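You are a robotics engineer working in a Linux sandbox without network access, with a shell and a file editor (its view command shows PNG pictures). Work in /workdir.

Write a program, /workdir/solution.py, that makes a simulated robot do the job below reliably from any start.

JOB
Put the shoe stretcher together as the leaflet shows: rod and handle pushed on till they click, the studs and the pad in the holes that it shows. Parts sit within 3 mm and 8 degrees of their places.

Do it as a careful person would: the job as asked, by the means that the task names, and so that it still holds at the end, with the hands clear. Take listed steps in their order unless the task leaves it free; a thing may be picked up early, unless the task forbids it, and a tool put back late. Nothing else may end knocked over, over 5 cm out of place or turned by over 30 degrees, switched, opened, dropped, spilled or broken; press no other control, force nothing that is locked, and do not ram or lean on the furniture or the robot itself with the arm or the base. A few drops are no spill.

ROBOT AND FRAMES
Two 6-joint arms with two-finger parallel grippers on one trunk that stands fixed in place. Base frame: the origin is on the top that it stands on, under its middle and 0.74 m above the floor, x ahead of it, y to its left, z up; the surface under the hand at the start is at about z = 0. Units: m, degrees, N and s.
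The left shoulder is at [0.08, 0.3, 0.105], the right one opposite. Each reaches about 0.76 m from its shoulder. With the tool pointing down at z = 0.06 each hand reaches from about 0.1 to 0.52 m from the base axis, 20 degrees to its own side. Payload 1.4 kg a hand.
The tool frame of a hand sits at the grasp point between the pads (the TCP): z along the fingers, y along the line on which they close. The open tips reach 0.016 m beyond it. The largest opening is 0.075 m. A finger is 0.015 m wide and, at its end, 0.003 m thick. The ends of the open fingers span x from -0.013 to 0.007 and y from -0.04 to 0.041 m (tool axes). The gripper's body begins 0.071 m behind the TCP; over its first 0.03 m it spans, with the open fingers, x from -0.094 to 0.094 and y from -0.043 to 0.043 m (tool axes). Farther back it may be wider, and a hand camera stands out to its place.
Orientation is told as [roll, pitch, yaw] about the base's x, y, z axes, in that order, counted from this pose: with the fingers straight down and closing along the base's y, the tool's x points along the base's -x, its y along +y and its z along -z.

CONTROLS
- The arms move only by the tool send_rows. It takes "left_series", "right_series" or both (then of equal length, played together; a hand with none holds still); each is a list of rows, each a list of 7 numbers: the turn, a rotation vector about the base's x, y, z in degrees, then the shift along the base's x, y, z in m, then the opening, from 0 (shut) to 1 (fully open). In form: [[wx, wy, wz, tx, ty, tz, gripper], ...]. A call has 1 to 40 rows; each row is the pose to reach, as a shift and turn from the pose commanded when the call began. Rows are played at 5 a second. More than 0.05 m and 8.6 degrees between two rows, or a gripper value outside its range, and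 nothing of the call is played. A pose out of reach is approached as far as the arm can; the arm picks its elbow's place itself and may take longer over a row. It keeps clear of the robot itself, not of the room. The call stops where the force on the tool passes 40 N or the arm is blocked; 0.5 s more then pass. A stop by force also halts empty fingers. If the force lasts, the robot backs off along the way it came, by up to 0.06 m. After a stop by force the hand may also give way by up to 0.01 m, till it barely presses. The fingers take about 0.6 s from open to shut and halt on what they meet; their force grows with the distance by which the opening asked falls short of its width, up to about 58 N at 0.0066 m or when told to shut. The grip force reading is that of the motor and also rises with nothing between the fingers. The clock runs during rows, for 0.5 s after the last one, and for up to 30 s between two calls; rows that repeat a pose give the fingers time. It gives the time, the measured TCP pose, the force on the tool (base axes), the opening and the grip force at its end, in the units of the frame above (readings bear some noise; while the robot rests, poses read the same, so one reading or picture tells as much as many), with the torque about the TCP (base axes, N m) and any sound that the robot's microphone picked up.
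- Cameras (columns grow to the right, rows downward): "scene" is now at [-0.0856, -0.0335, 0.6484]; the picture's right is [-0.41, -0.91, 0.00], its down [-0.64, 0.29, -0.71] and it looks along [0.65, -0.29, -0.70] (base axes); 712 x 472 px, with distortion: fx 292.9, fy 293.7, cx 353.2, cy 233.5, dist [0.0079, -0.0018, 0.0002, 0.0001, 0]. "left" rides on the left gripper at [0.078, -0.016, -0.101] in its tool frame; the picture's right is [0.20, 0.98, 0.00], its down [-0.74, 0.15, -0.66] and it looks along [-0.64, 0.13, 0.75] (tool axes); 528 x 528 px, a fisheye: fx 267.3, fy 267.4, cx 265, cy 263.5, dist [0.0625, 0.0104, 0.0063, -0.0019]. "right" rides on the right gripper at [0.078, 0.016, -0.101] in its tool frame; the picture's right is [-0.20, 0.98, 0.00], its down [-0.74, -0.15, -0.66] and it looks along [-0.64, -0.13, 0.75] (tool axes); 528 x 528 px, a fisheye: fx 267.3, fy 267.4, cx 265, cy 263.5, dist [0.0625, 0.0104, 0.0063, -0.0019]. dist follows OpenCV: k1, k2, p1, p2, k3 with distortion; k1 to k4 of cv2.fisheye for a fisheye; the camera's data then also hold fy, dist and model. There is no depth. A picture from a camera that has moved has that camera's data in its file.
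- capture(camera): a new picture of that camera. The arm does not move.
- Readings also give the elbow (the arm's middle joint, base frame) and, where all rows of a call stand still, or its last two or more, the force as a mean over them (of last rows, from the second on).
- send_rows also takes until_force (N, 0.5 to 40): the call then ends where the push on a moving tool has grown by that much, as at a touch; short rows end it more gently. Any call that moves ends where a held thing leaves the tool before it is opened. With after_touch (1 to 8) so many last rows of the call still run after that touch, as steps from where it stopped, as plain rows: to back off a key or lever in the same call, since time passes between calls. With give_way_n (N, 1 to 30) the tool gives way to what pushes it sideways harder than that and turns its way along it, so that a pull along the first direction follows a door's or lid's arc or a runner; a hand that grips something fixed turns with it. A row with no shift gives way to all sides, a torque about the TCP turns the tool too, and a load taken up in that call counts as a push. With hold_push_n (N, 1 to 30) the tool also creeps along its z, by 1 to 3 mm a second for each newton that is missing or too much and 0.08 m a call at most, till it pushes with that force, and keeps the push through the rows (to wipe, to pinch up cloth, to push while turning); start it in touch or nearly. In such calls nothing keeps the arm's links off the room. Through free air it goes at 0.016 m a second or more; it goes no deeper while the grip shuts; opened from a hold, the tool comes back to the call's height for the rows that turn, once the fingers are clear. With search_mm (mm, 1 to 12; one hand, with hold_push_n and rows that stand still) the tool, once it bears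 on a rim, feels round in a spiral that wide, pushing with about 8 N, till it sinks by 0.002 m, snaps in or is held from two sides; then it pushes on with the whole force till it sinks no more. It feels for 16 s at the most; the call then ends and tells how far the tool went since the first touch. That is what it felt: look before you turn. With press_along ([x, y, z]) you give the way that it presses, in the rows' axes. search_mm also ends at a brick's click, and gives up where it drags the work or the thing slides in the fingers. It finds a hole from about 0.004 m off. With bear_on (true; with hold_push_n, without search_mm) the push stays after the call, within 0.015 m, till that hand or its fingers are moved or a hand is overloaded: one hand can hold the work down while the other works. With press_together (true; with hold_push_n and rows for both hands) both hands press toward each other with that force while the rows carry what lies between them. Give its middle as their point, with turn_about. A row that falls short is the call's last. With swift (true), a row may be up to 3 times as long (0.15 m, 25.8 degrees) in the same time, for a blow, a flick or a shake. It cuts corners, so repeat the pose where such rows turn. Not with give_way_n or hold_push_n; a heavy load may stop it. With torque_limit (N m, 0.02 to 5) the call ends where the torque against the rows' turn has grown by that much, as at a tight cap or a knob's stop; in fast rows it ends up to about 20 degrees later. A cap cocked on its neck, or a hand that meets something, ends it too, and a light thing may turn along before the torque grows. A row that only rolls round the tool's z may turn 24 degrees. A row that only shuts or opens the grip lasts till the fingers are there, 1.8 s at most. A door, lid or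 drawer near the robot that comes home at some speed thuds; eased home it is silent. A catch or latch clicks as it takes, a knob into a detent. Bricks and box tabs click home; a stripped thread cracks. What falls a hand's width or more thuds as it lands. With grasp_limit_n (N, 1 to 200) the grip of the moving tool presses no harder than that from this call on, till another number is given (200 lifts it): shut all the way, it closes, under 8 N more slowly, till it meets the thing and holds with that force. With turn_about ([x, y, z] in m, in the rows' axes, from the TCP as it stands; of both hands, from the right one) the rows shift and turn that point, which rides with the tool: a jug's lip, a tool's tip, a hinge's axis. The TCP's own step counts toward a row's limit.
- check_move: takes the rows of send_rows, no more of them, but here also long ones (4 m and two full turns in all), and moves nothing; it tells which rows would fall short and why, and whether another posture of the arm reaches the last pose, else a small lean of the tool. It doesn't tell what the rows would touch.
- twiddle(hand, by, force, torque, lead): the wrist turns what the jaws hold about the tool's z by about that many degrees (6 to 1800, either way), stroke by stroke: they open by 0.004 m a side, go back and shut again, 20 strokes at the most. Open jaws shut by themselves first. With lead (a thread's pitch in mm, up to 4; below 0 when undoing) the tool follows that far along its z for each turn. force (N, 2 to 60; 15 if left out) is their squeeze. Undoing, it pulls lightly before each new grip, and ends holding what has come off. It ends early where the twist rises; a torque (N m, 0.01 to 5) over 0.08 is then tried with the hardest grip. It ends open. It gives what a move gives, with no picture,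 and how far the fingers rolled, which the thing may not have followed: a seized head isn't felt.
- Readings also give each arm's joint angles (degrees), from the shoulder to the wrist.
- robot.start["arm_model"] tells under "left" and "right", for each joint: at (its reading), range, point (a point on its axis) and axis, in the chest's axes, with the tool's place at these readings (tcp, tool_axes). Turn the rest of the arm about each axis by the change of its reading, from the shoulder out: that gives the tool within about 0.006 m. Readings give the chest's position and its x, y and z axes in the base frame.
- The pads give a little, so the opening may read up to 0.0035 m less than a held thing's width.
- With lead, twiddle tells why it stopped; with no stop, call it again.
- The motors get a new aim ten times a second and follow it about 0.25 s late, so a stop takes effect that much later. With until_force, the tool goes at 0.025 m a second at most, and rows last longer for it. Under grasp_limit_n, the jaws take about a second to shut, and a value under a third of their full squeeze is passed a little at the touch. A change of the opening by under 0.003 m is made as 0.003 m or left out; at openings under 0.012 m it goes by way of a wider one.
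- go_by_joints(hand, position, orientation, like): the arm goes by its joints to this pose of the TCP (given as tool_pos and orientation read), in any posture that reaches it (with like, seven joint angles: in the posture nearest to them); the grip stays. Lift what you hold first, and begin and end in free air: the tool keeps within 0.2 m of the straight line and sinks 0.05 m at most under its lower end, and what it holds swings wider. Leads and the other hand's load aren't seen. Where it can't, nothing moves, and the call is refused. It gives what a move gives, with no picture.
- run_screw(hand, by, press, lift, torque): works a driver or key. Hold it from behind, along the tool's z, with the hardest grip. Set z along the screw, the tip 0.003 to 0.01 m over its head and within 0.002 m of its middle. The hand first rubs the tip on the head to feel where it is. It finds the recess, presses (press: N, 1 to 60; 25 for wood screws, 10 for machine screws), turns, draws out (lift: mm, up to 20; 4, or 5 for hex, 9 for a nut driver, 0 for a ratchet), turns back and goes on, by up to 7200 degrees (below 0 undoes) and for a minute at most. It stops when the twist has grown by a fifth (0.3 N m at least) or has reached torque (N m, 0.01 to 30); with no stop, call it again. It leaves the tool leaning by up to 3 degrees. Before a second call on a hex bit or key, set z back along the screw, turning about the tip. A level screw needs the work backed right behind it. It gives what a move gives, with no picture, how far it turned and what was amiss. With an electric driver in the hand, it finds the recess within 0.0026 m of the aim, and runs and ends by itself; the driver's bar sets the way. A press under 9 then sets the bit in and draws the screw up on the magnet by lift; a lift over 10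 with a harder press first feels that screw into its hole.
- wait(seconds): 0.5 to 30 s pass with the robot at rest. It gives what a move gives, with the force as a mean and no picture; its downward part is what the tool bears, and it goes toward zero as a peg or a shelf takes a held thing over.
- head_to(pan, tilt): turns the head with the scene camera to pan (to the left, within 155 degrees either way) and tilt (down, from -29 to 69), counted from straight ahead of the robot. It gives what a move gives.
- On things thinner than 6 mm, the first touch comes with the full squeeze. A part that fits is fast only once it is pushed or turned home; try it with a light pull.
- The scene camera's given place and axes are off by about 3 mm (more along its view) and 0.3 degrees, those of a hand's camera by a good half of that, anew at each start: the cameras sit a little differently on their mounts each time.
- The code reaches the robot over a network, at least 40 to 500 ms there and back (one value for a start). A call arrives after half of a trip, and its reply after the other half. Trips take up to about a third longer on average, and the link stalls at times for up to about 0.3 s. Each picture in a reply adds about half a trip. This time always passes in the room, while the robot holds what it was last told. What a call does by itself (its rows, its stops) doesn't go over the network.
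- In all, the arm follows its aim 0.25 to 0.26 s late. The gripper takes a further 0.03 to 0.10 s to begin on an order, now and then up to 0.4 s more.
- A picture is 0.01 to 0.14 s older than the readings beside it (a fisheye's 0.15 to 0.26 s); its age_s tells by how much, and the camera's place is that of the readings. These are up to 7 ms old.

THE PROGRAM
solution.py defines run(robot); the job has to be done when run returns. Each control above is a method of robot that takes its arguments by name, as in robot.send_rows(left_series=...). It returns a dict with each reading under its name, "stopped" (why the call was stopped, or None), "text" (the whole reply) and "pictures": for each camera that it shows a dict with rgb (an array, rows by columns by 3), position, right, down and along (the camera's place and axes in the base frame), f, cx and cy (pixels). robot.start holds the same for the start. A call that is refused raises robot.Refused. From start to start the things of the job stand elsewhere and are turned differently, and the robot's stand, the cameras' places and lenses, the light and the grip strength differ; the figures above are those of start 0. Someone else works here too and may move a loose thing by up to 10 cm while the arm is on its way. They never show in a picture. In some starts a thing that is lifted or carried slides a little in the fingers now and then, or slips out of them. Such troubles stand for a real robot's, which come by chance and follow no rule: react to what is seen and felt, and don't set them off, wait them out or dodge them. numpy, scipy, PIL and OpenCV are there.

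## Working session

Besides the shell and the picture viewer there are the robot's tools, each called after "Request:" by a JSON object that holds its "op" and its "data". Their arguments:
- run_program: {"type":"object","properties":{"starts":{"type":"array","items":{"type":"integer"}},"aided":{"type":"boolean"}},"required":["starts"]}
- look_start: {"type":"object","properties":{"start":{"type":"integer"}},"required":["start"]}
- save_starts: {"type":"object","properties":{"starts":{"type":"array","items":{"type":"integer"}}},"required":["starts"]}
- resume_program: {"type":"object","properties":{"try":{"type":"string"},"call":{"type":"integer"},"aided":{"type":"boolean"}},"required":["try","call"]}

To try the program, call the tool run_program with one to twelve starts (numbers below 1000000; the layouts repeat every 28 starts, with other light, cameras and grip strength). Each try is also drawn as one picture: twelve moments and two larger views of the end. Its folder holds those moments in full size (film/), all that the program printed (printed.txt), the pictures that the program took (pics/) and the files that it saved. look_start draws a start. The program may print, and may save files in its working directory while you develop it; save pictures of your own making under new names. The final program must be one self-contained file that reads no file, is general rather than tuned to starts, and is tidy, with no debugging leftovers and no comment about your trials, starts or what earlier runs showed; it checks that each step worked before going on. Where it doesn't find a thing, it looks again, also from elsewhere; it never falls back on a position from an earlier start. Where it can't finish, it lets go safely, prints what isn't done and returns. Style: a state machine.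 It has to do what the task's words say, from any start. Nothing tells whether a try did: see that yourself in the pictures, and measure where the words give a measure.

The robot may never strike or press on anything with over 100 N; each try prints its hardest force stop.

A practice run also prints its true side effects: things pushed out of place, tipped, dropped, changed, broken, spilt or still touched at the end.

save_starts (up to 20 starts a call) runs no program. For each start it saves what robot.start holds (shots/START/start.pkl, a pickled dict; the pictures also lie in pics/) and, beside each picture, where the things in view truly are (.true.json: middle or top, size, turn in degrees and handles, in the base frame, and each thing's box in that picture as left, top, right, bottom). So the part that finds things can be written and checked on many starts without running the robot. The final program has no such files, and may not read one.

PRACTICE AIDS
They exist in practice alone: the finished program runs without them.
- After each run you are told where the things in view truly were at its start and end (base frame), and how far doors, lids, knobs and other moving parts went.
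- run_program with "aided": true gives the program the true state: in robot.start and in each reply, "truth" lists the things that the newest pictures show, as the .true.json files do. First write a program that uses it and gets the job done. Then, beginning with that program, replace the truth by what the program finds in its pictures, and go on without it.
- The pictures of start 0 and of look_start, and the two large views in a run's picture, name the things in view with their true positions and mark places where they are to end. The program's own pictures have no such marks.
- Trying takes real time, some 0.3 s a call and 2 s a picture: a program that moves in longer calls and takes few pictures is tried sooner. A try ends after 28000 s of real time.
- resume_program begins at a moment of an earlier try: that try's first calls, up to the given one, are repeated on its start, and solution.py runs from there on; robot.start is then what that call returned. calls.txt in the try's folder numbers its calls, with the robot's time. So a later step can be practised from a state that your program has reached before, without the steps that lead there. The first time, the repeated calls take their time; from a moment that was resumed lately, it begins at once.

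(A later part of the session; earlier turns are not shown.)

```bash
cd /workdir && cat src/c_vision.py
```

```text
# ---------------------------------------------------------------- pictures

MAT_COLOUR = np.array([85.0, 97.0, 90.0])


def ramp(values, zero, one):
    return np.clip((values - zero) / (one - zero), 0, 1)


def sample(image, pixels):
    flat = pixels.reshape(len(pixels), -1, 2).astype(np.float32)
    values = cv2.remap(image, flat[..., 0], flat[..., 1], cv2.INTER_LINEAR, borderMode=cv2.BORDER_REPLICATE)
    return values.reshape(pixels.shape[:-1] + image.shape[2:])


class Picture:
    """One picture with its lens; colours are judged relative to the green mat's."""

    def __init__(self, camera, data):
        self.camera = camera
        self.raw = np.asarray(data["rgb"], np.float32)
        self.size = np.array(self.raw.shape[1::-1])
        self.focal = np.array([data["f"], data["fy"]])
        self.centre = np.array([data["cx"], data["cy"]])
        self.fisheye = data["model"] == "fisheye"
        self.bend = np.array(data["dist"][:4] if self.fisheye else [*data["dist"][:2], 0, 0])
        self.given_pose = frame(data["right"], data["along"], data["position"])
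        self.balance(MAT_COLOUR)

    def balance(self, mat_colour, saturation=1.0):
        self.rgb = cv2.GaussianBlur(self.raw, (0, 0), 0.6) * (MAT_COLOUR / mat_colour).astype(np.float32)
        logs = np.log(self.rgb + 4) - np.log(MAT_COLOUR + 4).astype(np.float32)
        self.tones = (logs[..., 0] - logs[..., 1]) / saturation, (logs[..., 2] - logs[..., 1]) / saturation, logs[..., 1]
        self.masks = {}

    def _distort(self, t):
        k, s = self.bend, t * t
        return t * (1 + s * (k[0] + s * (k[1] + s * (k[2] + s * k[3]))))

    def pixels(self, points):
        """Where points in the camera's frame appear."""
        off = np.hypot(points[..., 0], points[..., 1])
        angle = np.minimum(np.arctan2(off, points[..., 2]), 1.4)
        radius = self._distort(angle if self.fisheye else np.tan(np.minimum(angle, 1.1)))
        return points[..., :2] * (radius / np.maximum(off, 1e-12))[..., None] * self.focal + self.centre

    def rays(self, pixels):
        plane = (pixels - self.centre) / self.focal
        radius = np.linalg.norm(plane, axis=-1, keepdims=True)
        grid = np.linspace(0, 1.9 if not self.fisheye else 1.4, 1500)
        t = np.interp(radius, self._distort(grid), grid)
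        angle = t if self.fisheye else np.arctan(t)
        return np.concatenate([unit(plane) * np.sin(angle), np.cos(angle)], axis=-1)

    def shows(self, pixels, border=4):
        inside = ((pixels > border) & (pixels < self.size - 1 - border)).all(-1)
        return inside & (np.linalg.norm(pixels - self.centre, axis=-1) < 305) if self.fisheye else inside

    def mask(self, colour):
        """How well each pixel has one of the named colours, from 0 to 1."""
        if colour not in self.masks:
            self.masks[colour] = self._judge(colour, *self.tones).astype(np.float32)
        return self.masks[colour]

    def _judge(self, colour, red, blue, light):
        if colour == "mat":
            return ramp(red - 0.3 * blue, 0.16, 0.05) * ramp(np.abs(blue), 0.22, 0.10) * ramp(light, -1.2, -0.8)
        if colour == "wood":
            return (ramp(red - 0.5 * blue, 0.16, 0.34) * ramp(red + blue, 0.55, 0.35) * ramp(blue, -0.70, -0.52)
                    * ramp(light, -1.1, -0.7))
        if colour == "lit wood":
            brightest = cv2.dilate(self.rgb[..., 0] * self.mask("wood"), np.ones((9, 9)))
            return self.mask("wood") * ramp(self.rgb[..., 0] / (brightest + 1), 0.62, 0.82)
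        if colour == "beech":
            return self.mask("wood") * (0.55 + 0.45 * ramp(red, 0.32, 0.39))
        if colour == "brass":
            return ramp(blue + 0.6 * red, -0.17, -0.38) * ramp(blue, -0.35, -0.55)
        if colour == "red":
            return ramp(red + blue, 0.35, 0.70) * ramp(red, 0.4, 0.65)
        if colour == "blue":
            return ramp(blue - 0.3 * red, 0.06, 0.22)
        if colour == "steel":
            return ramp(red, 0.04, 0.11) * ramp(red - blue, 0.55, 0.35) * ramp(red, 0.33, 0.26) * ramp(light, -0.6, -0.4)
        if colour == "hole":
            around = cv2.morphologyEx(np.ascontiguousarray(self.rgb[..., 0]), cv2.MORPH_CLOSE, np.ones((27, 27)))
            return ramp(self.rgb[..., 0] / (around + 1), 0.75, 0.45)
        grey = ramp(blue, -0.16, -0.05) * ramp(blue, 0.40, 0.28) * ramp(red, 0.45, 0.3)
        if colour == "finger":
            return ramp(light, -0.15, -0.4) * ramp(blue, -0.35, -0.2) * ramp(np.abs(red - 0.15), 0.35, 0.2)
        if colour == "black":
            return grey * ramp(light, 0.05, -0.2) * np.maximum(ramp(red + blue, 0.03, 0.12), ramp(light, -0.45, -0.7))
        white = grey * ramp(light, 0.15, 0.4)
        if colour == "white in shade":
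            return np.maximum(white, grey * ramp(red, 0.05, 0.11) * ramp(red - blue, 0.36, 0.24) * ramp(light, -0.5, -0.3))
        return white

    def find_edges(self, pixels, normals, reach, colour):
        """Along each outward normal, the offset at which `colour` ends, and how sure that is.

        Sureness is -1 where the colour goes on past the outline, so that there is nothing to be seen.
        """
        steps = np.arange(-math.ceil(reach.max()) - 2.5, math.ceil(reach.max()) + 2.6, 0.5)
        line = pixels[:, None] + steps[:, None] * normals[:, None]
        along = (normals[:, ::-1] * [1, -1])[:, None]
        signal = 300 * self.tones[0][..., None].repeat(2, -1) if colour == "steel" else self.rgb  # steel mirrors lamps
        rgb = sum(sample(signal, line + k * along) for k in (-1, 0, 1)) / 3
        mask = sample(self.mask(colour), line)
        slope = (rgb[:, 7:-3] - rgb[:, 3:-7])
        slope = np.linalg.norm(slope - 0.45 * slope.mean(-1, keepdims=True), axis=-1)
        inner, outer = np.maximum(mask[:, :-10], mask[:, 2:-8]), np.minimum(mask[:, 10:], mask[:, 8:-2])
        sure = (inner - outer) * ramp(slope, 3, 12)
        steps = steps[5:-5]
        peak = (slope[:, 1:-1] >= slope[:, :-2]) & (slope[:, 1:-1] > slope[:, 2:])
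        near = np.abs(steps[1:-1]) / reach[:, None]
        score = sure[:, 1:-1] * peak * (near <= 1) * (1 - 0.5 * near) * np.minimum(slope[:, 1:-1], 60) ** 0.3
        rows, best = np.arange(len(pixels)), score.argmax(1) + 1
        before, at, after = (slope[rows, best + k] for k in (-1, 0, 1))
        offset = steps[best] + 0.25 * (before - after) / np.minimum(before - 2 * at + after, -1e-6)
        sure = np.where(score[rows, best - 1] > 0, sure[rows, best], 0)
        blank = mask[:, np.abs(np.abs(np.arange(mask.shape[1]) - mask.shape[1] // 2) - 5) <= 1].min(1) > 0.25
        found = np.where(sure > 0.25, offset, np.nan)
        beside = np.lib.stride_tricks.sliding_window_view(np.pad(found, 3, constant_values=np.nan), 7)
        support = (np.abs(beside - found[:, None]) < 1 + 0.15 * reach[:, None]).sum(1)
        return offset, np.where(support >= 3, sure * support / 7, -1.0 * blank)


# ---------------------------------------------------------------- the world as the robot believes it

class Body:
    """A rigid thing, placed relative to a parent: another body, a hand or the base (None)."""

    def __init__(self, name, states):
        self.name, self.states = name, states
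        self.parent = None
        self.local = None


class Outline:
    """Points on the visible outline of one solid in one picture."""

    def __init__(self, body, solid, points, normals):
        self.body, self.solid, self.points, self.normals = body, solid, points, normals


class Match:
    """How a thing's outline agrees with a picture: points on an edge, points that tell anything, all points."""

    def __init__(self, agreed=0, telling=0, shown=0):
        self.agreed, self.telling, self.shown = agreed, telling, shown
        self.share = agreed / max(telling, 0.5 * shown, 1)

    def __add__(self, other):
        return Match(self.agreed + other.agreed, self.telling + other.telling, self.shown + other.shown)

    def confirms(self):
        return self.agreed >= 12 and self.share >= 0.6

    def refutes(self):
        return self.telling >= 15 and self.agreed < 0.4 * self.telling


class World:
    """A Kalman filter over the places of all things and over the errors of arms and cameras.

    An arm's errors are its joints' offsets, their sag under the arm's weight, a shift of its foot,
    a slack that fades as it moves, and its camera's seat. Pictures correct everything together, by
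    matching the outlines of the things' models to colour edges.
    """

    ARM_SPREAD = np.concatenate([
        np.array([1.5, 1.5, 1.5, 3, 3, 3]) * DEG, np.array([0, 0.6, 0.6, 6, 6, 0]) * 1e-3, [5 * MM] * 3,
        [0.25 * DEG] * 3, [0.8 * MM] * 3, [0.2 * DEG] * 3, [1.3 * MM, 1.3 * MM, 2.5 * MM]])
    OFFSET, SAG, FOOT, SLACK, SEAT = slice(0, 6), slice(6, 12), slice(12, 15), slice(15, 21), slice(21, 27)
    USUAL_SAG = np.array([0, 1, 1, 10, 10, 0]) * 1e-3
    SCENE_SPREAD = np.array([0.3 * DEG] * 3 + [3 * MM, 3 * MM, 5 * MM])

    def __init__(self, start):
        count = len(self.ARM_SPREAD)
        self.states = {"left": slice(0, count), "right": slice(count, 2 * count),
                       "scene": slice(2 * count, 2 * count + 6)}
        first = 2 * count + 6
        self.bodies = {name: Body(name, slice(first + 6 * i, first + 6 * i + 6)) for i, name in enumerate(SHAPES)}
        self.errors = np.zeros(first)
        for side in SIDES:
            self.errors[self.states[side]][self.SAG] = self.USUAL_SAG
        spread = np.concatenate([self.ARM_SPREAD, self.ARM_SPREAD, self.SCENE_SPREAD, np.zeros(6 * len(SHAPES))])
        self.cov = np.diag(spread ** 2)
        self.joints = {side: read_joints(start, side) for side in SIDES}
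        self.opening = {side: start[side + "_opening"] for side in SIDES}
        self.mount = {side: inverse(read_tool(start, side)) @ Picture(side, start["pictures"][side]).given_pose
                      for side in SIDES}
        self.mount_readings = {side: 0 for side in SIDES}
        self.colours = {}

    # -- arms

    def learn_mount(self, picture):
        """Averages the readings of a camera's place on its hand."""
        side = picture.camera
        self.mount_readings[side] += 1
        old, new = self.mount[side], inverse(Chain(side, self.joints[side]).tool) @ picture.given_pose
        self.mount[side] = nudged(old, step_between(old, new) / self.mount_readings[side])

    def take_readings(self, reply):
        for side in SIDES:
            q = read_joints(reply, side)
            travel = np.abs(q - self.joints[side]).max()
            self.joints[side], self.opening[side] = q, reply[side + "_opening"]
            self.loosen_arm(side, math.exp(-travel / (25 * DEG) - 0.01))

    def loosen_arm(self, side, keep):
        slack = np.arange(self.states[side].start, self.states[side].stop)[self.SLACK]
        self.errors[slack] *= keep
        self.cov[slack] *= keep
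        self.cov[:, slack] *= keep
        self.cov[slack, slack] += (1 - keep ** 2) * self.ARM_SPREAD[self.SLACK] ** 2

    def true_chain(self, side, q):
        errors = self.errors[self.states[side]]
        return Chain(side, q + errors[self.OFFSET] + errors[self.SAG] * Chain(side, q).weight_torques())

    def hand_at(self, side, q):
        """Where the hand truly is when the joints read q."""
        errors = self.errors[self.states[side]]
        tool = shift(errors[self.FOOT]) @ self.true_chain(side, q).tool
        return tool @ nudged(np.eye(4), errors[self.SLACK])

    def rough_joints(self, side, tools):
        """The joint readings for one pose of the hand or many, but for the arm's sag."""
        errors = self.errors[self.states[side]]
        bare = shift(-errors[self.FOOT]) @ tools @ inverse(nudged(np.eye(4), errors[self.SLACK]))
        return solve_joints(side, bare) - errors[self.OFFSET]

    def joints_for(self, side, tool):
        """The joint readings that truly bring the hand to a pose."""
        q = self.rough_joints(side, tool)
        return q - self.errors[self.states[side]][self.SAG] * Chain(side, q).weight_torques()

    # -- poses and how they depend on the state

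    def pose(self, name):
        if name is None:
            return np.eye(4)
        if name in SIDES:
            return self.hand_at(name, self.joints[name])
        return self.pose(self.bodies[name].parent) @ self.bodies[name].local

    def relative(self, name, to):
        return inverse(self.pose(to)) @ self.pose(name)

    def twists(self, name):
        result = np.zeros((6, len(self.cov)))
        if name in SIDES:
            own, tool = result[:, self.states[name]], self.pose(name)
            own[:, self.OFFSET] = self.true_chain(name, self.joints[name]).twists()
            own[:, self.SAG] = own[:, self.OFFSET] * Chain(name, self.joints[name]).weight_torques()
            own[3:, self.FOOT] = np.eye(3)
            own[:, self.SLACK] = twist_matrix(tool[:3, :3], tool[:3, 3])
        elif name is not None:
            body = self.bodies[name]
            result = self.twists(body.parent)
            result[:, body.states] = twist_matrix(self.pose(body.parent)[:3, :3], self.pose(name)[:3, 3])
        return result

    def camera_pose(self, picture):
        if picture.camera == "scene":
            return picture.given_pose @ nudged(np.eye(4), self.errors[self.states["scene"]])
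        return self.pose(picture.camera) @ self.hand_camera(picture.camera)

    def hand_camera(self, side):
        return self.mount[side] @ nudged(np.eye(4), self.errors[self.states[side]][self.SEAT])

    def camera_twists(self, picture):
        pose = self.camera_pose(picture)
        own = twist_matrix(pose[:3, :3], pose[:3, 3])
        if picture.camera == "scene":
            result = self.twists(None)
            result[:, self.states["scene"]] = own
        else:
            result = self.twists(picture.camera)
            result[:, self.states[picture.camera]][:, self.SEAT] = own
        return result

    def snapshot(self):
        return self.errors.copy(), self.cov.copy(), {n: (b.parent, b.local) for n, b in self.bodies.items()}

    def restore(self, snapshot):
        self.errors, self.cov = snapshot[0].copy(), snapshot[1].copy()
        for name, (parent, local) in snapshot[2].items():
            self.bodies[name].parent, self.bodies[name].local = parent, local

    def _step(self, step):
        self.errors = self.errors + step[:len(self.errors)]
        for body in self.known():
            body.local = nudged(body.local, step[body.states])

    def root(self, name):
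        """The hand that carries a thing, or None."""
        while name in self.bodies:
            name = self.bodies[name].parent
        return name

    def family(self, name):
        """A thing and all that is on it."""
        return [name] + [member for body in self.known() if body.parent == name for member in self.family(body.name)]

    def load(self, side):
        """The things that a hand carries."""
        return [body.name for body in self.known() if self.root(body.name) == side]

    def known(self):
        return [body for body in self.bodies.values() if self.is_known(body.name)]

    def is_known(self, name):
        body = self.bodies.get(name)
        return body is None or (body.local is not None and self.is_known(body.parent))

    # -- changing beliefs about bodies

    def place(self, name, parent, local, spread):
        """Forgets a body's past. `spread`: turns and shifts in the parent's axes."""
        body = self.bodies[name]
        body.parent, body.local = parent, local
        self.cov[body.states] = 0
        self.cov[:, body.states] = 0
        self.loosen(name, spread)

    def loosen(self, name, spread):
        states = self.bodies[name].states
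        self.cov[states, states] += np.diag(np.square(spread))

    def attach(self, name, parent):
        """Gives a body a new parent; it stays where it is."""
        body, change = self.bodies[name], np.eye(len(self.cov))
        change[body.states] = self._steps(name, parent)
        self.cov = change @ self.cov @ change.T
        body.parent, body.local = parent, self.relative(name, parent)

    def constrain(self, name, reference, misfit):
        """Tells the filter that misfit(pose relative to `reference`) is 0, give or take 1."""
        pose = self.relative(name, reference)
        value = np.asarray(misfit(pose))
        slopes = np.transpose([(misfit(nudged(pose, 1e-6 * e)) - value) / 1e-6 for e in np.eye(6)])
        slopes = slopes @ self._steps(name, reference)
        gain = self.cov @ slopes.T @ np.linalg.inv(slopes @ self.cov @ slopes.T + np.eye(len(value)))
        self.cov = self.cov - gain @ slopes @ self.cov
        self._step(-gain @ value)

    def _steps(self, name, reference):
        """How a body's pose relative to another depends on the state."""
        axes = twist_matrix(self.pose(reference)[:3, :3], self.pose(name)[:3, 3])
        return np.linalg.solve(axes, self.twists(name) - self.twists(reference))

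    # -- seeing

    def placed_solids(self, camera=None):
        """(owner, solid, pose) of all that is known; of the robot, all that this camera can see."""
        result = []
        for body in self.known():
            result += [(body.name, *entry) for entry in part_solids(body.name, self.pose(body.name))]
        for side in SIDES:
            hand = self.pose(side)
            result += [(side, solid, hand @ pose) for solid, pose in hand_solids(side, self.opening[side])
                       if side != camera or solid is not CAMERA_BLOCK]
            if side != camera:
                result += [(side + " arm", solid, pose)
                           for solid, pose in arm_solids(self.true_chain(side, self.joints[side]))]
        return result

    @staticmethod
    def hidden(points, eye, solids, owner=None, own_solid=None):
        """Which points have something in front of them, or a like-coloured part of their body behind."""
        result = np.zeros(len(points), bool)
        distance = np.linalg.norm(points - eye, axis=1)
        rays = (points - eye) / distance[:, None]
        for name, solid, pose in solids:
            if solid is own_solid or not solid.opaque or (name == owner and own_solid.upright and solid.colour is None):
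                continue
            margin = solid.margin if name != owner else -3 * solid.roughness * (not own_solid.opaque)
            to_centre = carry(pose, solid.centre) - eye
            near = ~result & (to_centre @ to_centre - (rays @ to_centre) ** 2 < (solid.radius + margin) ** 2)
            if near.any():
                enter, leave = solid.span(carry(inverse(pose), eye), rays[near] @ pose[:3, :3], margin)
                blends = name == owner and solid.colour == own_solid.colour
                result[near] = (enter < leave) & (leave > 0) & (blends | (enter < distance[near] - 0.4 * MM))
        return result

    def outlines(self, picture, names):
        camera = self.camera_pose(picture)
        solids = self.placed_solids(picture.camera)
        result = []
        for name, solid, pose in solids:
            if name not in names or solid.colour is None or not solid.samples:
                continue
            points, normals = solid.outline(carry(inverse(pose), camera[:3, 3]), 2.5 / picture.focal[0])
            points, normals = carry(pose, points), normals @ pose[:3, :3].T
            keep = picture.shows(picture.pixels(carry(inverse(camera), points)))
            keep[keep] = ~self.hidden(points[keep], camera[:3, 3], solids, name, solid)
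            keep = np.flatnonzero(keep)
            if len(keep) > 2:
                keep = keep[::1 + len(keep) // solid.samples]
                result.append(Outline(name, solid, points[keep], normals[keep]))
        return result

    def colours_on(self, picture, name, xs, ys, z):
        """The colours at the visible ones of a grid of points on a thing."""
        camera = self.camera_pose(picture)
        points = carry(self.pose(name), box(np.arange(*xs, 0.012), np.arange(*ys, 0.012), (z,)))
        pixels = picture.pixels(carry(inverse(camera), points))
        keep = picture.shows(pixels) & ~self.hidden(points, camera[:3, 3], self.placed_solids(picture.camera))
        return sample(cv2.blur(picture.raw, (3, 3)), pixels[keep]) if keep.any() else np.zeros((0, 3))

    def balance(self, picture):
        """Sets the picture's colours by the mat and the rack, wherever enough of them shows."""
        mat, saturation = self.colours.get(picture.camera, (None, 1.0))
        colours = self.colours_on(picture, "board", (-0.27, 0.28), (-0.005, 0.14), 0.001)
        if len(colours) > (5 if mat is None else 40):
            redness = (colours[:, 0] + 1) / (colours[:, 1] + 1)
            mat = np.median(colours[redness < np.percentile(redness, 30) + 0.06], axis=0)
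            colours = self.colours_on(picture, "rack", (-0.27, 0.28), (-0.045, 0.05), 0.009) if self.is_known("rack") else []
            if len(colours) > 40:
                logs = np.log(colours * MAT_COLOUR / mat + 4) - np.log(MAT_COLOUR + 4)
                saturation = float(np.clip(np.median(logs[:, 0] - logs[:, 1]) / 0.30, 0.75, 1.3))
            self.colours[picture.camera] = mat, saturation
        picture.balance(MAT_COLOUR if mat is None else mat, saturation)

    def measure(self, picture, outline, slopes, reach):
        """For each outline point: how far outside it the edge lies (pixels), and how sure that is."""
        local = carry(inverse(self.camera_pose(picture)), outline.points)
        outward = outline.normals @ self.camera_pose(picture)[:3, :3]
        pixels = picture.pixels(local)
        normals = unit(picture.pixels(local + 1e-5 * outward) - pixels)
        spread = np.sqrt(np.maximum(np.einsum("ij,ij->i", slopes @ self.cov, slopes), 0))
        offset, sure = picture.find_edges(pixels, normals, np.minimum(3 * spread + 2.5, reach), outline.solid.colour)
        seen = picture.rays(pixels + offset[:, None] * normals)
        return picture.focal[0] * np.einsum("ij,ij->i", seen, outward), sure

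    def fit(self, picture, names, reaches=(24, 14, 8, 4, 2.5, 2.5), passive=(), start=None):
        """Corrects the state by the outlines of the named things and gives the Match of each.

        The search for edges narrows through `reaches` (pixels) and begins a step `start` from the
        present state. `passive` things are only compared.
        """
        prior, total = self.snapshot(), np.zeros(len(self.cov)) if start is None else start
        self._step(total)
        for reach in reaches:
            eye, camera_twists = self.camera_pose(picture)[:3, 3], self.camera_twists(picture)
            twists = {name: self.twists(name) - camera_twists for name in names}
            information, pull = np.zeros_like(self.cov), np.zeros(len(self.cov))
            matched = {name: np.zeros(3) for name in names}
            for outline in self.outlines(picture, names):
                scale = picture.focal[0] / np.linalg.norm(outline.points - eye, axis=1, keepdims=True)
                slopes = scale * np.hstack([np.cross(outline.points, outline.normals), outline.normals])
                slopes = slopes @ twists[outline.body]
                offset, sure = self.measure(picture, outline, slopes, reach)
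                noise = np.hypot(0.6, outline.solid.roughness * scale[:, 0])
                weight = np.maximum(sure, 0) * (outline.body not in passive) / (noise ** 2 + (reach / 10) ** 2)
                weight /= 1 + (offset / np.maximum(reach / 3, noise)) ** 2
                target, common = offset + slopes @ total, weight @ slopes
                share = 1 / (weight.sum() + 1 / outline.solid.blur ** 2)  # an outline may seem evenly too wide
                information += slopes.T @ (weight[:, None] * slopes) - share * np.outer(common, common)
                pull += (weight * target) @ slopes - share * common * (weight @ target)
                matched[outline.body] += [np.sum((sure > 0) & (np.abs(offset) < 0.6 + noise)), np.sum(sure >= 0), len(sure)]
            cov = np.linalg.solve(np.eye(len(total)) + prior[1] @ information, prior[1])
            total = cov @ pull
            self.restore(prior)
            self._step(total)
        self.cov = (cov + cov.T) / 2
        return {name: Match(*counts) for name, counts in matched.items()}
```

```bash
cd /workdir && cat src/c2_search.py src/d_motion.py
```

```text
# ---------------------------------------------------------------- searching a picture

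def grid(centre, radius, step):
    """Level places within a radius of a centre."""
    line = np.arange(-math.floor(radius / step), math.floor(radius / step) + 1) * step
    offsets = box(line, line, (0,))
    return centre + offsets[np.linalg.norm(offsets, axis=1) <= radius]


def open_view(world, picture, names):
    """1 where the picture may show the named things, 0 where the robot or another known thing is."""
    result = np.ones(picture.raw.shape[:2], np.uint8)
    to_camera = inverse(world.camera_pose(picture))
    for owner, solid, pose in world.placed_solids(picture.camera):
        if owner not in (*names, "board", "rack") and solid.opaque:
            points = carry(to_camera @ pose, solid.outline(inverse(to_camera @ pose)[:3, 3], 0.01)[0])
            points = points[points[:, 2] > 0.2 * np.linalg.norm(points, axis=1)]
            if len(points) > 2:
                cv2.fillConvexPoly(result, cv2.convexHull(np.round(picture.pixels(points)).astype(np.int32)), 0)
    pixels = np.stack(np.meshgrid(*map(np.arange, picture.size)), -1)
    return (result * picture.shows(pixels, border=0)).astype(np.float32)


def rank_poses(world, picture, free, name, attitudes, places, blur):
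    """Tries a thing in each attitude at each place; gives (score, pose) of each attitude's best place.

    The score is the length of outline, in pixels, that has the thing's colour inside and not outside.
    `blur` (m) is how far from the outline the colours are looked at.
    """
    camera = world.camera_pose(picture)
    to_camera, middle = inverse(camera), places.mean(0)
    colours = {solid.colour for solid in SHAPES[name]} - {None, "hole"}
    masks = {colour: (picture.mask(colour) - 0.5) * free for colour in colours}
    result = []
    for attitude in attitudes:
        own = [(name, *entry) for entry in part_solids(name, shift(middle) @ attitude)]
        scores = np.zeros(len(places))
        for _, solid, pose in own:
            if solid.colour in masks and solid.samples:
                spacing = max(solid.radius / 6, 1.5 * MM) / np.linalg.norm(middle - camera[:3, 3])
                points, normals = solid.outline(carry(inverse(pose), camera[:3, 3]), spacing)
                points, normals = carry(pose, points), normals @ pose[:3, :3].T
                shown = ~world.hidden(points, camera[:3, 3], own, name, solid)
                for side in (-1, 1) if shown.any() else ():
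                    probes = (points + side * min(blur, solid.thickness / 2) * normals)[shown]
                    pixels = picture.pixels(carry(to_camera, probes + (places - middle)[:, None]))
                    scores -= side * spacing * picture.focal[0] * sample(masks[solid.colour], pixels).sum(1)
        result.append((scores.max(), shift(places[scores.argmax()]) @ attitude))
    return sorted(result, key=lambda entry: -entry[0])


def find_board(world, picture):
    """The board's rough pose, from a view of the top from above: the greenest area is the mat."""
    step = 0.006
    xs, ys = np.arange(-0.2, 1.0, step), np.arange(-0.9, 0.9, step)
    places = box(xs, ys, (MAT_HEIGHT,)).reshape(len(xs), len(ys), 3)
    pixels = picture.pixels(carry(inverse(world.camera_pose(picture)), places))
    free = sample(open_view(world, picture, ()), pixels) > 0.9
    colours = sample(cv2.medianBlur(picture.raw, 5), pixels)
    green = np.log((colours[..., 1] + 4) / (colours[..., 0] + 4))
    greenest = free & (green >= np.percentile(green[free], 97.5))
    picture.balance(np.median(colours[greenest], axis=0))
    mat = ((sample(picture.mask("mat"), pixels) - 0.5) * free).astype(np.float32)
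    offsets = box(*[np.arange(-60, 61) * step] * 2, (0,)).reshape(121, 121, 3)
    best = (0, None)
    for yaw in np.arange(0, 360, 3) * DEG:
        u, v, _ = np.moveaxis(offsets @ turn(yaw * EZ)[:3, :3], -1, 0)
        template = 2.0 * ((abs(u) < 0.29) & (v > -0.03) & (v < 0.157)) - ((abs(u) < 0.32) & (abs(v) < 0.18))
        template -= 2.0 * (np.hypot((u + 0.144) / 0.076, (v - 0.04) / 0.039) < 1)
        scores = cv2.filter2D(mat, -1, template.astype(np.float32), borderType=cv2.BORDER_CONSTANT) * step ** 2
        if scores.max() > best[0]:
            best = (scores.max(), shift(places.reshape(-1, 3)[scores.argmax()]) @ turn(yaw * EZ))
    return best[1] if best[0] > 0.04 else None


def floor_under(world, point):
    """The point straight below on the rack, the mat or the table."""
    for name, solid in (("rack", SHAPES["rack"][0]), ("board", SHAPES["board"][1])):
        if (np.abs(carry(inverse(world.pose(name)), point)) <= solid.corners.max(0))[:2].all():
            return np.array([*point[:2], MAT_HEIGHT + RACK_HEIGHT * (name == "rack")])
    return point * [1, 1, 0]


def likely_places(world, picture, free, solid, count):
    """(strength, place) of the patches on and round the board that look most like a solid's colour and size."""
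    step, size = 0.003, np.ptp(solid.corners, axis=0).prod() ** (1 / 3)
    us, vs = np.arange(-0.45, 0.45, step), np.arange(-0.33, 0.3, step)
    places = carry(world.pose("board"), box(us, vs, (size / 2,))).reshape(len(us), len(vs), 3)
    pixels = picture.pixels(carry(inverse(world.camera_pose(picture)), places))
    seen = sample(free, pixels) * picture.shows(pixels)
    colour = sample(picture.mask(solid.colour), pixels) * seen

    def mean(spread):
        values, weights = (cv2.GaussianBlur(image, (0, 0), spread / step) for image in (colour, seen))
        return values / np.maximum(weights, 0.5)

    contrast = mean(size / 3) - mean(size)
    peaks = (contrast >= cv2.dilate(contrast, np.ones((int(2 * size / step),) * 2))) & (contrast > 0.08)
    order = np.argsort(-contrast[peaks])[:count]
    return [(strength, floor_under(world, place)) for strength, place in zip(contrast[peaks][order], places[peaks][order])]


# ---------------------------------------------------------------- moving

OTHER = {"left": "right", "right": "left"}
JOINT_MARGIN = 2 * DEG
ROW_LENGTH, ROW_TURN = 0.035, 6.5 * DEG
TRAVEL_GAP = 0.025
MOST_LEAN = 29 * DEG  # an arm whose joint lies farther off its aim stops as blocked
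MOST_BIAS = np.array([1.5, 2, 2, 4, 4, 4]) * DEG  # a joint that rests farther off is held back by something
# A joint sticks anywhere near its aim. Shaking the aim, ever less, leaves the joint in the middle.
SHAKE = np.array([0.6, 1.5, -1.3, 1.2, 1.2, 1.2]) * DEG
FADING = [1, -0.9, 0.8, -0.7, 0.6, -0.52, 0.44, -0.36, 0.28, -0.2, 0.1, 0, 0]


class Trouble(Exception):
    """A step did not go as planned."""


class Obstacles:
    """All that an arm and its load must not touch."""

    def __init__(self, world, side, ignore=(), extra=()):
        self.world, self.side = world, side
        self.load = [(solid, world.relative(name, side)) for name in world.load(side) if name not in ignore
                     for solid in SHAPES[name] if solid.opaque]
        solids = [(solid, np.eye(4)) for solid in FIXTURES] + list(extra)
        solids += [(solid, pose) for name, solid, pose in world.placed_solids()
                   if solid.opaque and name not in (*ignore, side + " arm") and world.root(name) != side]
        self.planes = [solid.planes @ inverse(pose) - [0, 0, 0, solid.margin] for solid, pose in solids]
        self.probes = [carry(pose, solid.probes) for solid, pose in solids]
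        self.margins = [solid.margin for solid, _ in solids]
        self.all_planes = np.vstack(self.planes)
        self.firsts = np.cumsum([0] + [len(planes) for planes in self.planes[:-1]])

    def solids_gap(self, solids, enough):
        """The least distance of the placed solids from the obstacles, or `enough`."""
        centres = np.array([[*carry(pose, solid.centre), 1] for solid, pose in solids])
        least = np.maximum.reduceat(centres @ self.all_planes.T, self.firsts, axis=1)
        least -= np.array([[solid.radius + solid.margin] for solid, _ in solids])
        result = enough
        for i, j in zip(*np.nonzero(least < enough)):
            solid, pose = solids[i]
            planes = self.planes[j] @ pose
            gap = (solid.probes @ planes[:, :3].T + planes[:, 3]).max(1).min() - solid.margin
            if gap < result + solid.radius:
                inner = solid.clearance(carry(inverse(pose), self.probes[j])).min()
                result = min(result, gap, inner - solid.margin - self.margins[j])
        return result

    def gap(self, q, opening, enough=TRAVEL_GAP):
        """The least distance of the arm, its hand and its load from anything, or `enough`."""
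        if joint_room(q).min() < JOINT_MARGIN:
            return -1.0
        hand = self.world.hand_at(self.side, q)
        limbs = arm_solids(self.world.true_chain(self.side, q))
        solids = [(solid, hand @ pose) for solid, pose in hand_solids(self.side, opening) + self.load]
        points = np.vstack([carry(pose, solid.corners) for solid, pose in solids])
        own = min(solid.clearance(carry(inverse(pose), points)).min() for solid, pose in limbs[:2])
        return min(own + 0.01, self.solids_gap(solids + limbs[2:], enough))


def dense(side, corners, length=ROW_LENGTH, angle=ROW_TURN):
    """Joint angles along straight lines from corner to corner, in short steps; without the first corner."""
    path = []
    for start, end in zip(corners, corners[1:]):
        tools = [Chain(side, q).tool for q in np.linspace(start, end, 7)]
        steps = max(max(np.linalg.norm(step[3:]) / length, np.linalg.norm(step[:3]) / angle)
                    for step in map(step_between, tools, tools[1:]))
        path += list(np.linspace(start, end, 2 + int(6 * steps))[1:])
    return path


def find_route(obstacles, start, goal, opening, room, dice):
    """Corners of a way that leaves all things `room`, less only near its ends; or None."""
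    side = obstacles.side
    ends = [(Chain(side, q).tool[:3, 3], obstacles.gap(q, opening) - 1.5 * MM) for q in (start, goal)]

    def is_free(corners):
        path = dense(side, corners, 0.015, 5 * DEG)[:-1]
        for i in sorted(range(len(path)), key=lambda i: i % 5):
            place = Chain(side, path[i]).tool[:3, 3]
            need = min(room, *(gap + 0.2 * np.linalg.norm(place - end) for end, gap in ends))
            if obstacles.gap(path[i], opening, need) < need:
                return False
        return True

    def raised(q, angle):
        return q - angle * np.eye(6)[1]

    if is_free([start, goal]):
        return [start, goal]
    for first, last in ((3, 3), (6, 6), (12, 12), (0, 15), (15, 0), (22, 22)):
        corners = [start, raised(start, first * DEG), raised(goal, last * DEG), goal]
        if is_free(corners):
            return corners
    reached = [[start]], [[goal]]
    for attempt in range(300):
        near, far = reached[attempt % 2], reached[1 - attempt % 2]
        way = near[dice.integers(len(near))]
        corner = way[-1] + dice.normal(0, 18 * DEG, 6) * dice.uniform(0.2, 1.3)
        corner += dice.uniform(0, 0.4) * (far[0][0] - way[-1])
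        if obstacles.gap(corner, opening) >= room and is_free([way[-1], corner]):
            near.append(way + [corner])
            for rest in sorted(far, key=lambda other: len(other) + np.abs(other[-1] - corner).sum())[:2]:
                if is_free([corner, rest[-1]]):
                    corners = near[-1] + rest[::-1]
                    return corners[::-1] if attempt % 2 else corners
    return None


def lean_for(world, side, q, force, point):
    """By how much an arm that stays at q has to be aimed past it to exert `force` at `point`."""
    return world.true_chain(side, q).torques(force, point) / STIFFNESS


def bearable(q, lean):
    return np.abs(lean).max() <= MOST_LEAN and joint_room(q + lean).min() > 0


class Rig:
    """The robot's controls, in terms of the world model.

    An arm's command is the sum of three sets of joint angles. aim: where it is to rest. bias: what
    makes up for its sag. lean: what makes it exert a force. width: a hand's opening round its load.
    """

    def __init__(self, robot):
        self.robot, self.world = robot, World(robot.start)
        self.aim, self.command = dict(self.world.joints), dict(self.world.joints)
        self.bias = {side: np.zeros(6) for side in SIDES}
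        self.lean = {side: np.zeros(6) for side in SIDES}
        self.asked_opening = {side: MAX_OPENING for side in SIDES}
        self.width = {side: 0.0 for side in SIDES}
        self.shakes = {side: 0 for side in SIDES}
        self.clicks = 0
        self.dice = np.random.default_rng(0)

    def call(self, control, **arguments):
        try:
            reply = getattr(self.robot, control)(**arguments)
        except self.robot.Refused as refusal:
            raise Trouble(f"{control} was refused: {refusal}") from None
        if "left_tool_pos" in reply:
            self.world.take_readings(reply)
        self.clicks += any(word in str(reply.get("heard")) for word in ("snap", "click"))
        return reply

    def dropper(self):
        """The hand whose fingers have shut on nothing since they took hold, or None."""
        return next((side for side in SIDES if self.world.opening[side] < self.width[side] - 3 * MM), None)

    def rows(self, side, commands):
        start = Chain(side, self.command[side]).tool
        grip = float(np.clip(self.asked_opening[side] / MAX_OPENING, 0, 1))
        steps = [step_between(start, Chain(side, q).tool) for q in commands]
        return [[*map(float, step[:3] / DEG), *map(float, step[3:]), grip] for step in steps]

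    def send(self, commands):
        """Sends equally many joint commands to both arms, in as many calls as it takes."""
        lead = max(len(dense(side, [self.command[side], commands[side][0]])) for side in SIDES)
        commands = {side: [*np.linspace(self.command[side], way[0], lead + 1)[1:], *way[1:]] for side, way in commands.items()}
        count = 40 if max(np.ptp(way, axis=0).max() for way in commands.values()) < 50 * DEG else 22
        stopped = self.call("send_rows", **{side + "_series": self.rows(side, commands[side][:count]) for side in SIDES})["stopped"]
        self.command = {side: self.world.joints[side] if stopped else commands[side][:count][-1] for side in SIDES}
        # A fork that the toe block leaves also counts as a grip that is lost; that is no reason to stop.
        if self.dropper() or (stopped and "left the tool" not in stopped):
            for side in SIDES:
                self.lean[side] = self.lean[side] * (not stopped)
                self.aim[side] = self.command[side] - self.bias[side] - self.lean[side]
            raise Trouble(f"a move was {stopped}" if stopped else "a part has left the fingers")
        if stopped:
            count = int(re.search(r"row (\d+)", stopped).group(1)) - 1
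        if count < len(commands["left"]):
            self.send({side: way[count:] for side, way in commands.items()})

    def play(self, side, path):
        """Takes an arm's aim through a path of joint angles."""
        paths = {side: path, OTHER[side]: [self.aim[OTHER[side]]] * len(path)}
        self.aim[side] = path[-1]
        self.send({arm: [q + self.bias[arm] + self.lean[arm] for q in paths[arm]] for arm in SIDES})

    def set_opening(self, side, opening):
        self.asked_opening[side], self.width[side] = opening, 0.0
        self.play(side, [self.aim[side]] * 5)

    def exert(self, leans):
        """Changes the arms' leans little by little."""
        count = 2 + int(max(np.abs(leans[side] - self.lean[side]).max() for side in leans) / (2 * DEG))
        self.lean.update(leans)
        goals = {side: self.aim[side] + self.bias[side] + self.lean[side] for side in SIDES}
        self.send({side: [*np.linspace(self.command[side], goal, count)[1:], goal] for side, goal in goals.items()})

    def relax(self, sides=SIDES):
        leaning = [side for side in sides if self.lean[side].any()]
        if leaning:
            self.exert({side: np.zeros(6) for side in leaning})
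        for side in leaning:
            self.world.loosen_arm(side, 0.3)

    def joints_for(self, side, tool):
        q = self.world.joints_for(side, tool)
        if joint_room(q).min() < JOINT_MARGIN / 2:
            raise Trouble(f"the {side} hand can't reach its goal")
        return q

    def travel(self, side, goal):
        """Goes round all things to the joint angles `goal`."""
        world, obstacles = self.world, Obstacles(self.world, side)
        opening = world.opening[side] if self.width[side] else max(world.opening[side], self.asked_opening[side])
        for room in (TRAVEL_GAP, TRAVEL_GAP / 2, TRAVEL_GAP / 5):
            corners = find_route(obstacles, world.joints[side], goal, opening, room, self.dice)
            if corners:
                self.shakes[side] = 0
                return self.play(side, dense(side, [self.aim[side]] + corners[1:], room + 0.01) + [goal] * 3)
        raise Trouble(f"no free way for the {side} hand")

    def line(self, side, tools, step):
        """The path along which the hand goes straight from its aim to one pose after the other."""
        path = []
        for start, end in zip([self.world.hand_at(side, self.aim[side]), *tools], tools):
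            way = step_between(start, end)
            count = 1 + int(max(np.linalg.norm(way[:3]) / (4 * DEG), np.linalg.norm(way[3:]) / step))
            path += [self.joints_for(side, nudged(start, way * (i + 1) / count)) for i in range(count)]
        return path

    def move(self, side, *tools, step=0.012):
        path = self.line(side, tools, step)
        self.play(side, path + path[-1:] * 2)

    def settle(self, side, tool, strength=1.0):
        """Goes straight to a pose in free air, shakes the joints into place and learns their bias."""
        path = self.line(side, [tool], 0.012)
        self.shakes[side] = 1 if len(path) > 3 else self.shakes[side] + 1
        self.play(side, path + [path[-1] + k * strength * SHAKE for k in FADING])
        change = (self.aim[side] - self.world.joints[side]) * max(1 / self.shakes[side], 0.33)
        bias = np.clip(self.bias[side] + change, -MOST_BIAS, MOST_BIAS)
        self.aim[side], self.bias[side] = self.aim[side] + self.bias[side] - bias, bias

    def glide(self, side, *tools, step=1.5 * MM, strength=0.8):
        """Goes slowly straight through poses; the shaking keeps the joints from sticking and parts from jamming."""
        path = self.line(side, tools, step)
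        shaken = [q + (-1) ** (len(path) - i) * strength * SHAKE for i, q in enumerate(path)]
        self.play(side, shaken + [path[-1] + k * strength * SHAKE for k in FADING[2:]])

    def capture(self, camera):
        picture = Picture(camera, self.call("capture", camera=camera)["pictures"][camera])
        if camera in SIDES:
            self.world.learn_mount(picture)
        if self.world.is_known("board"):
            self.world.balance(picture)
        return picture
```

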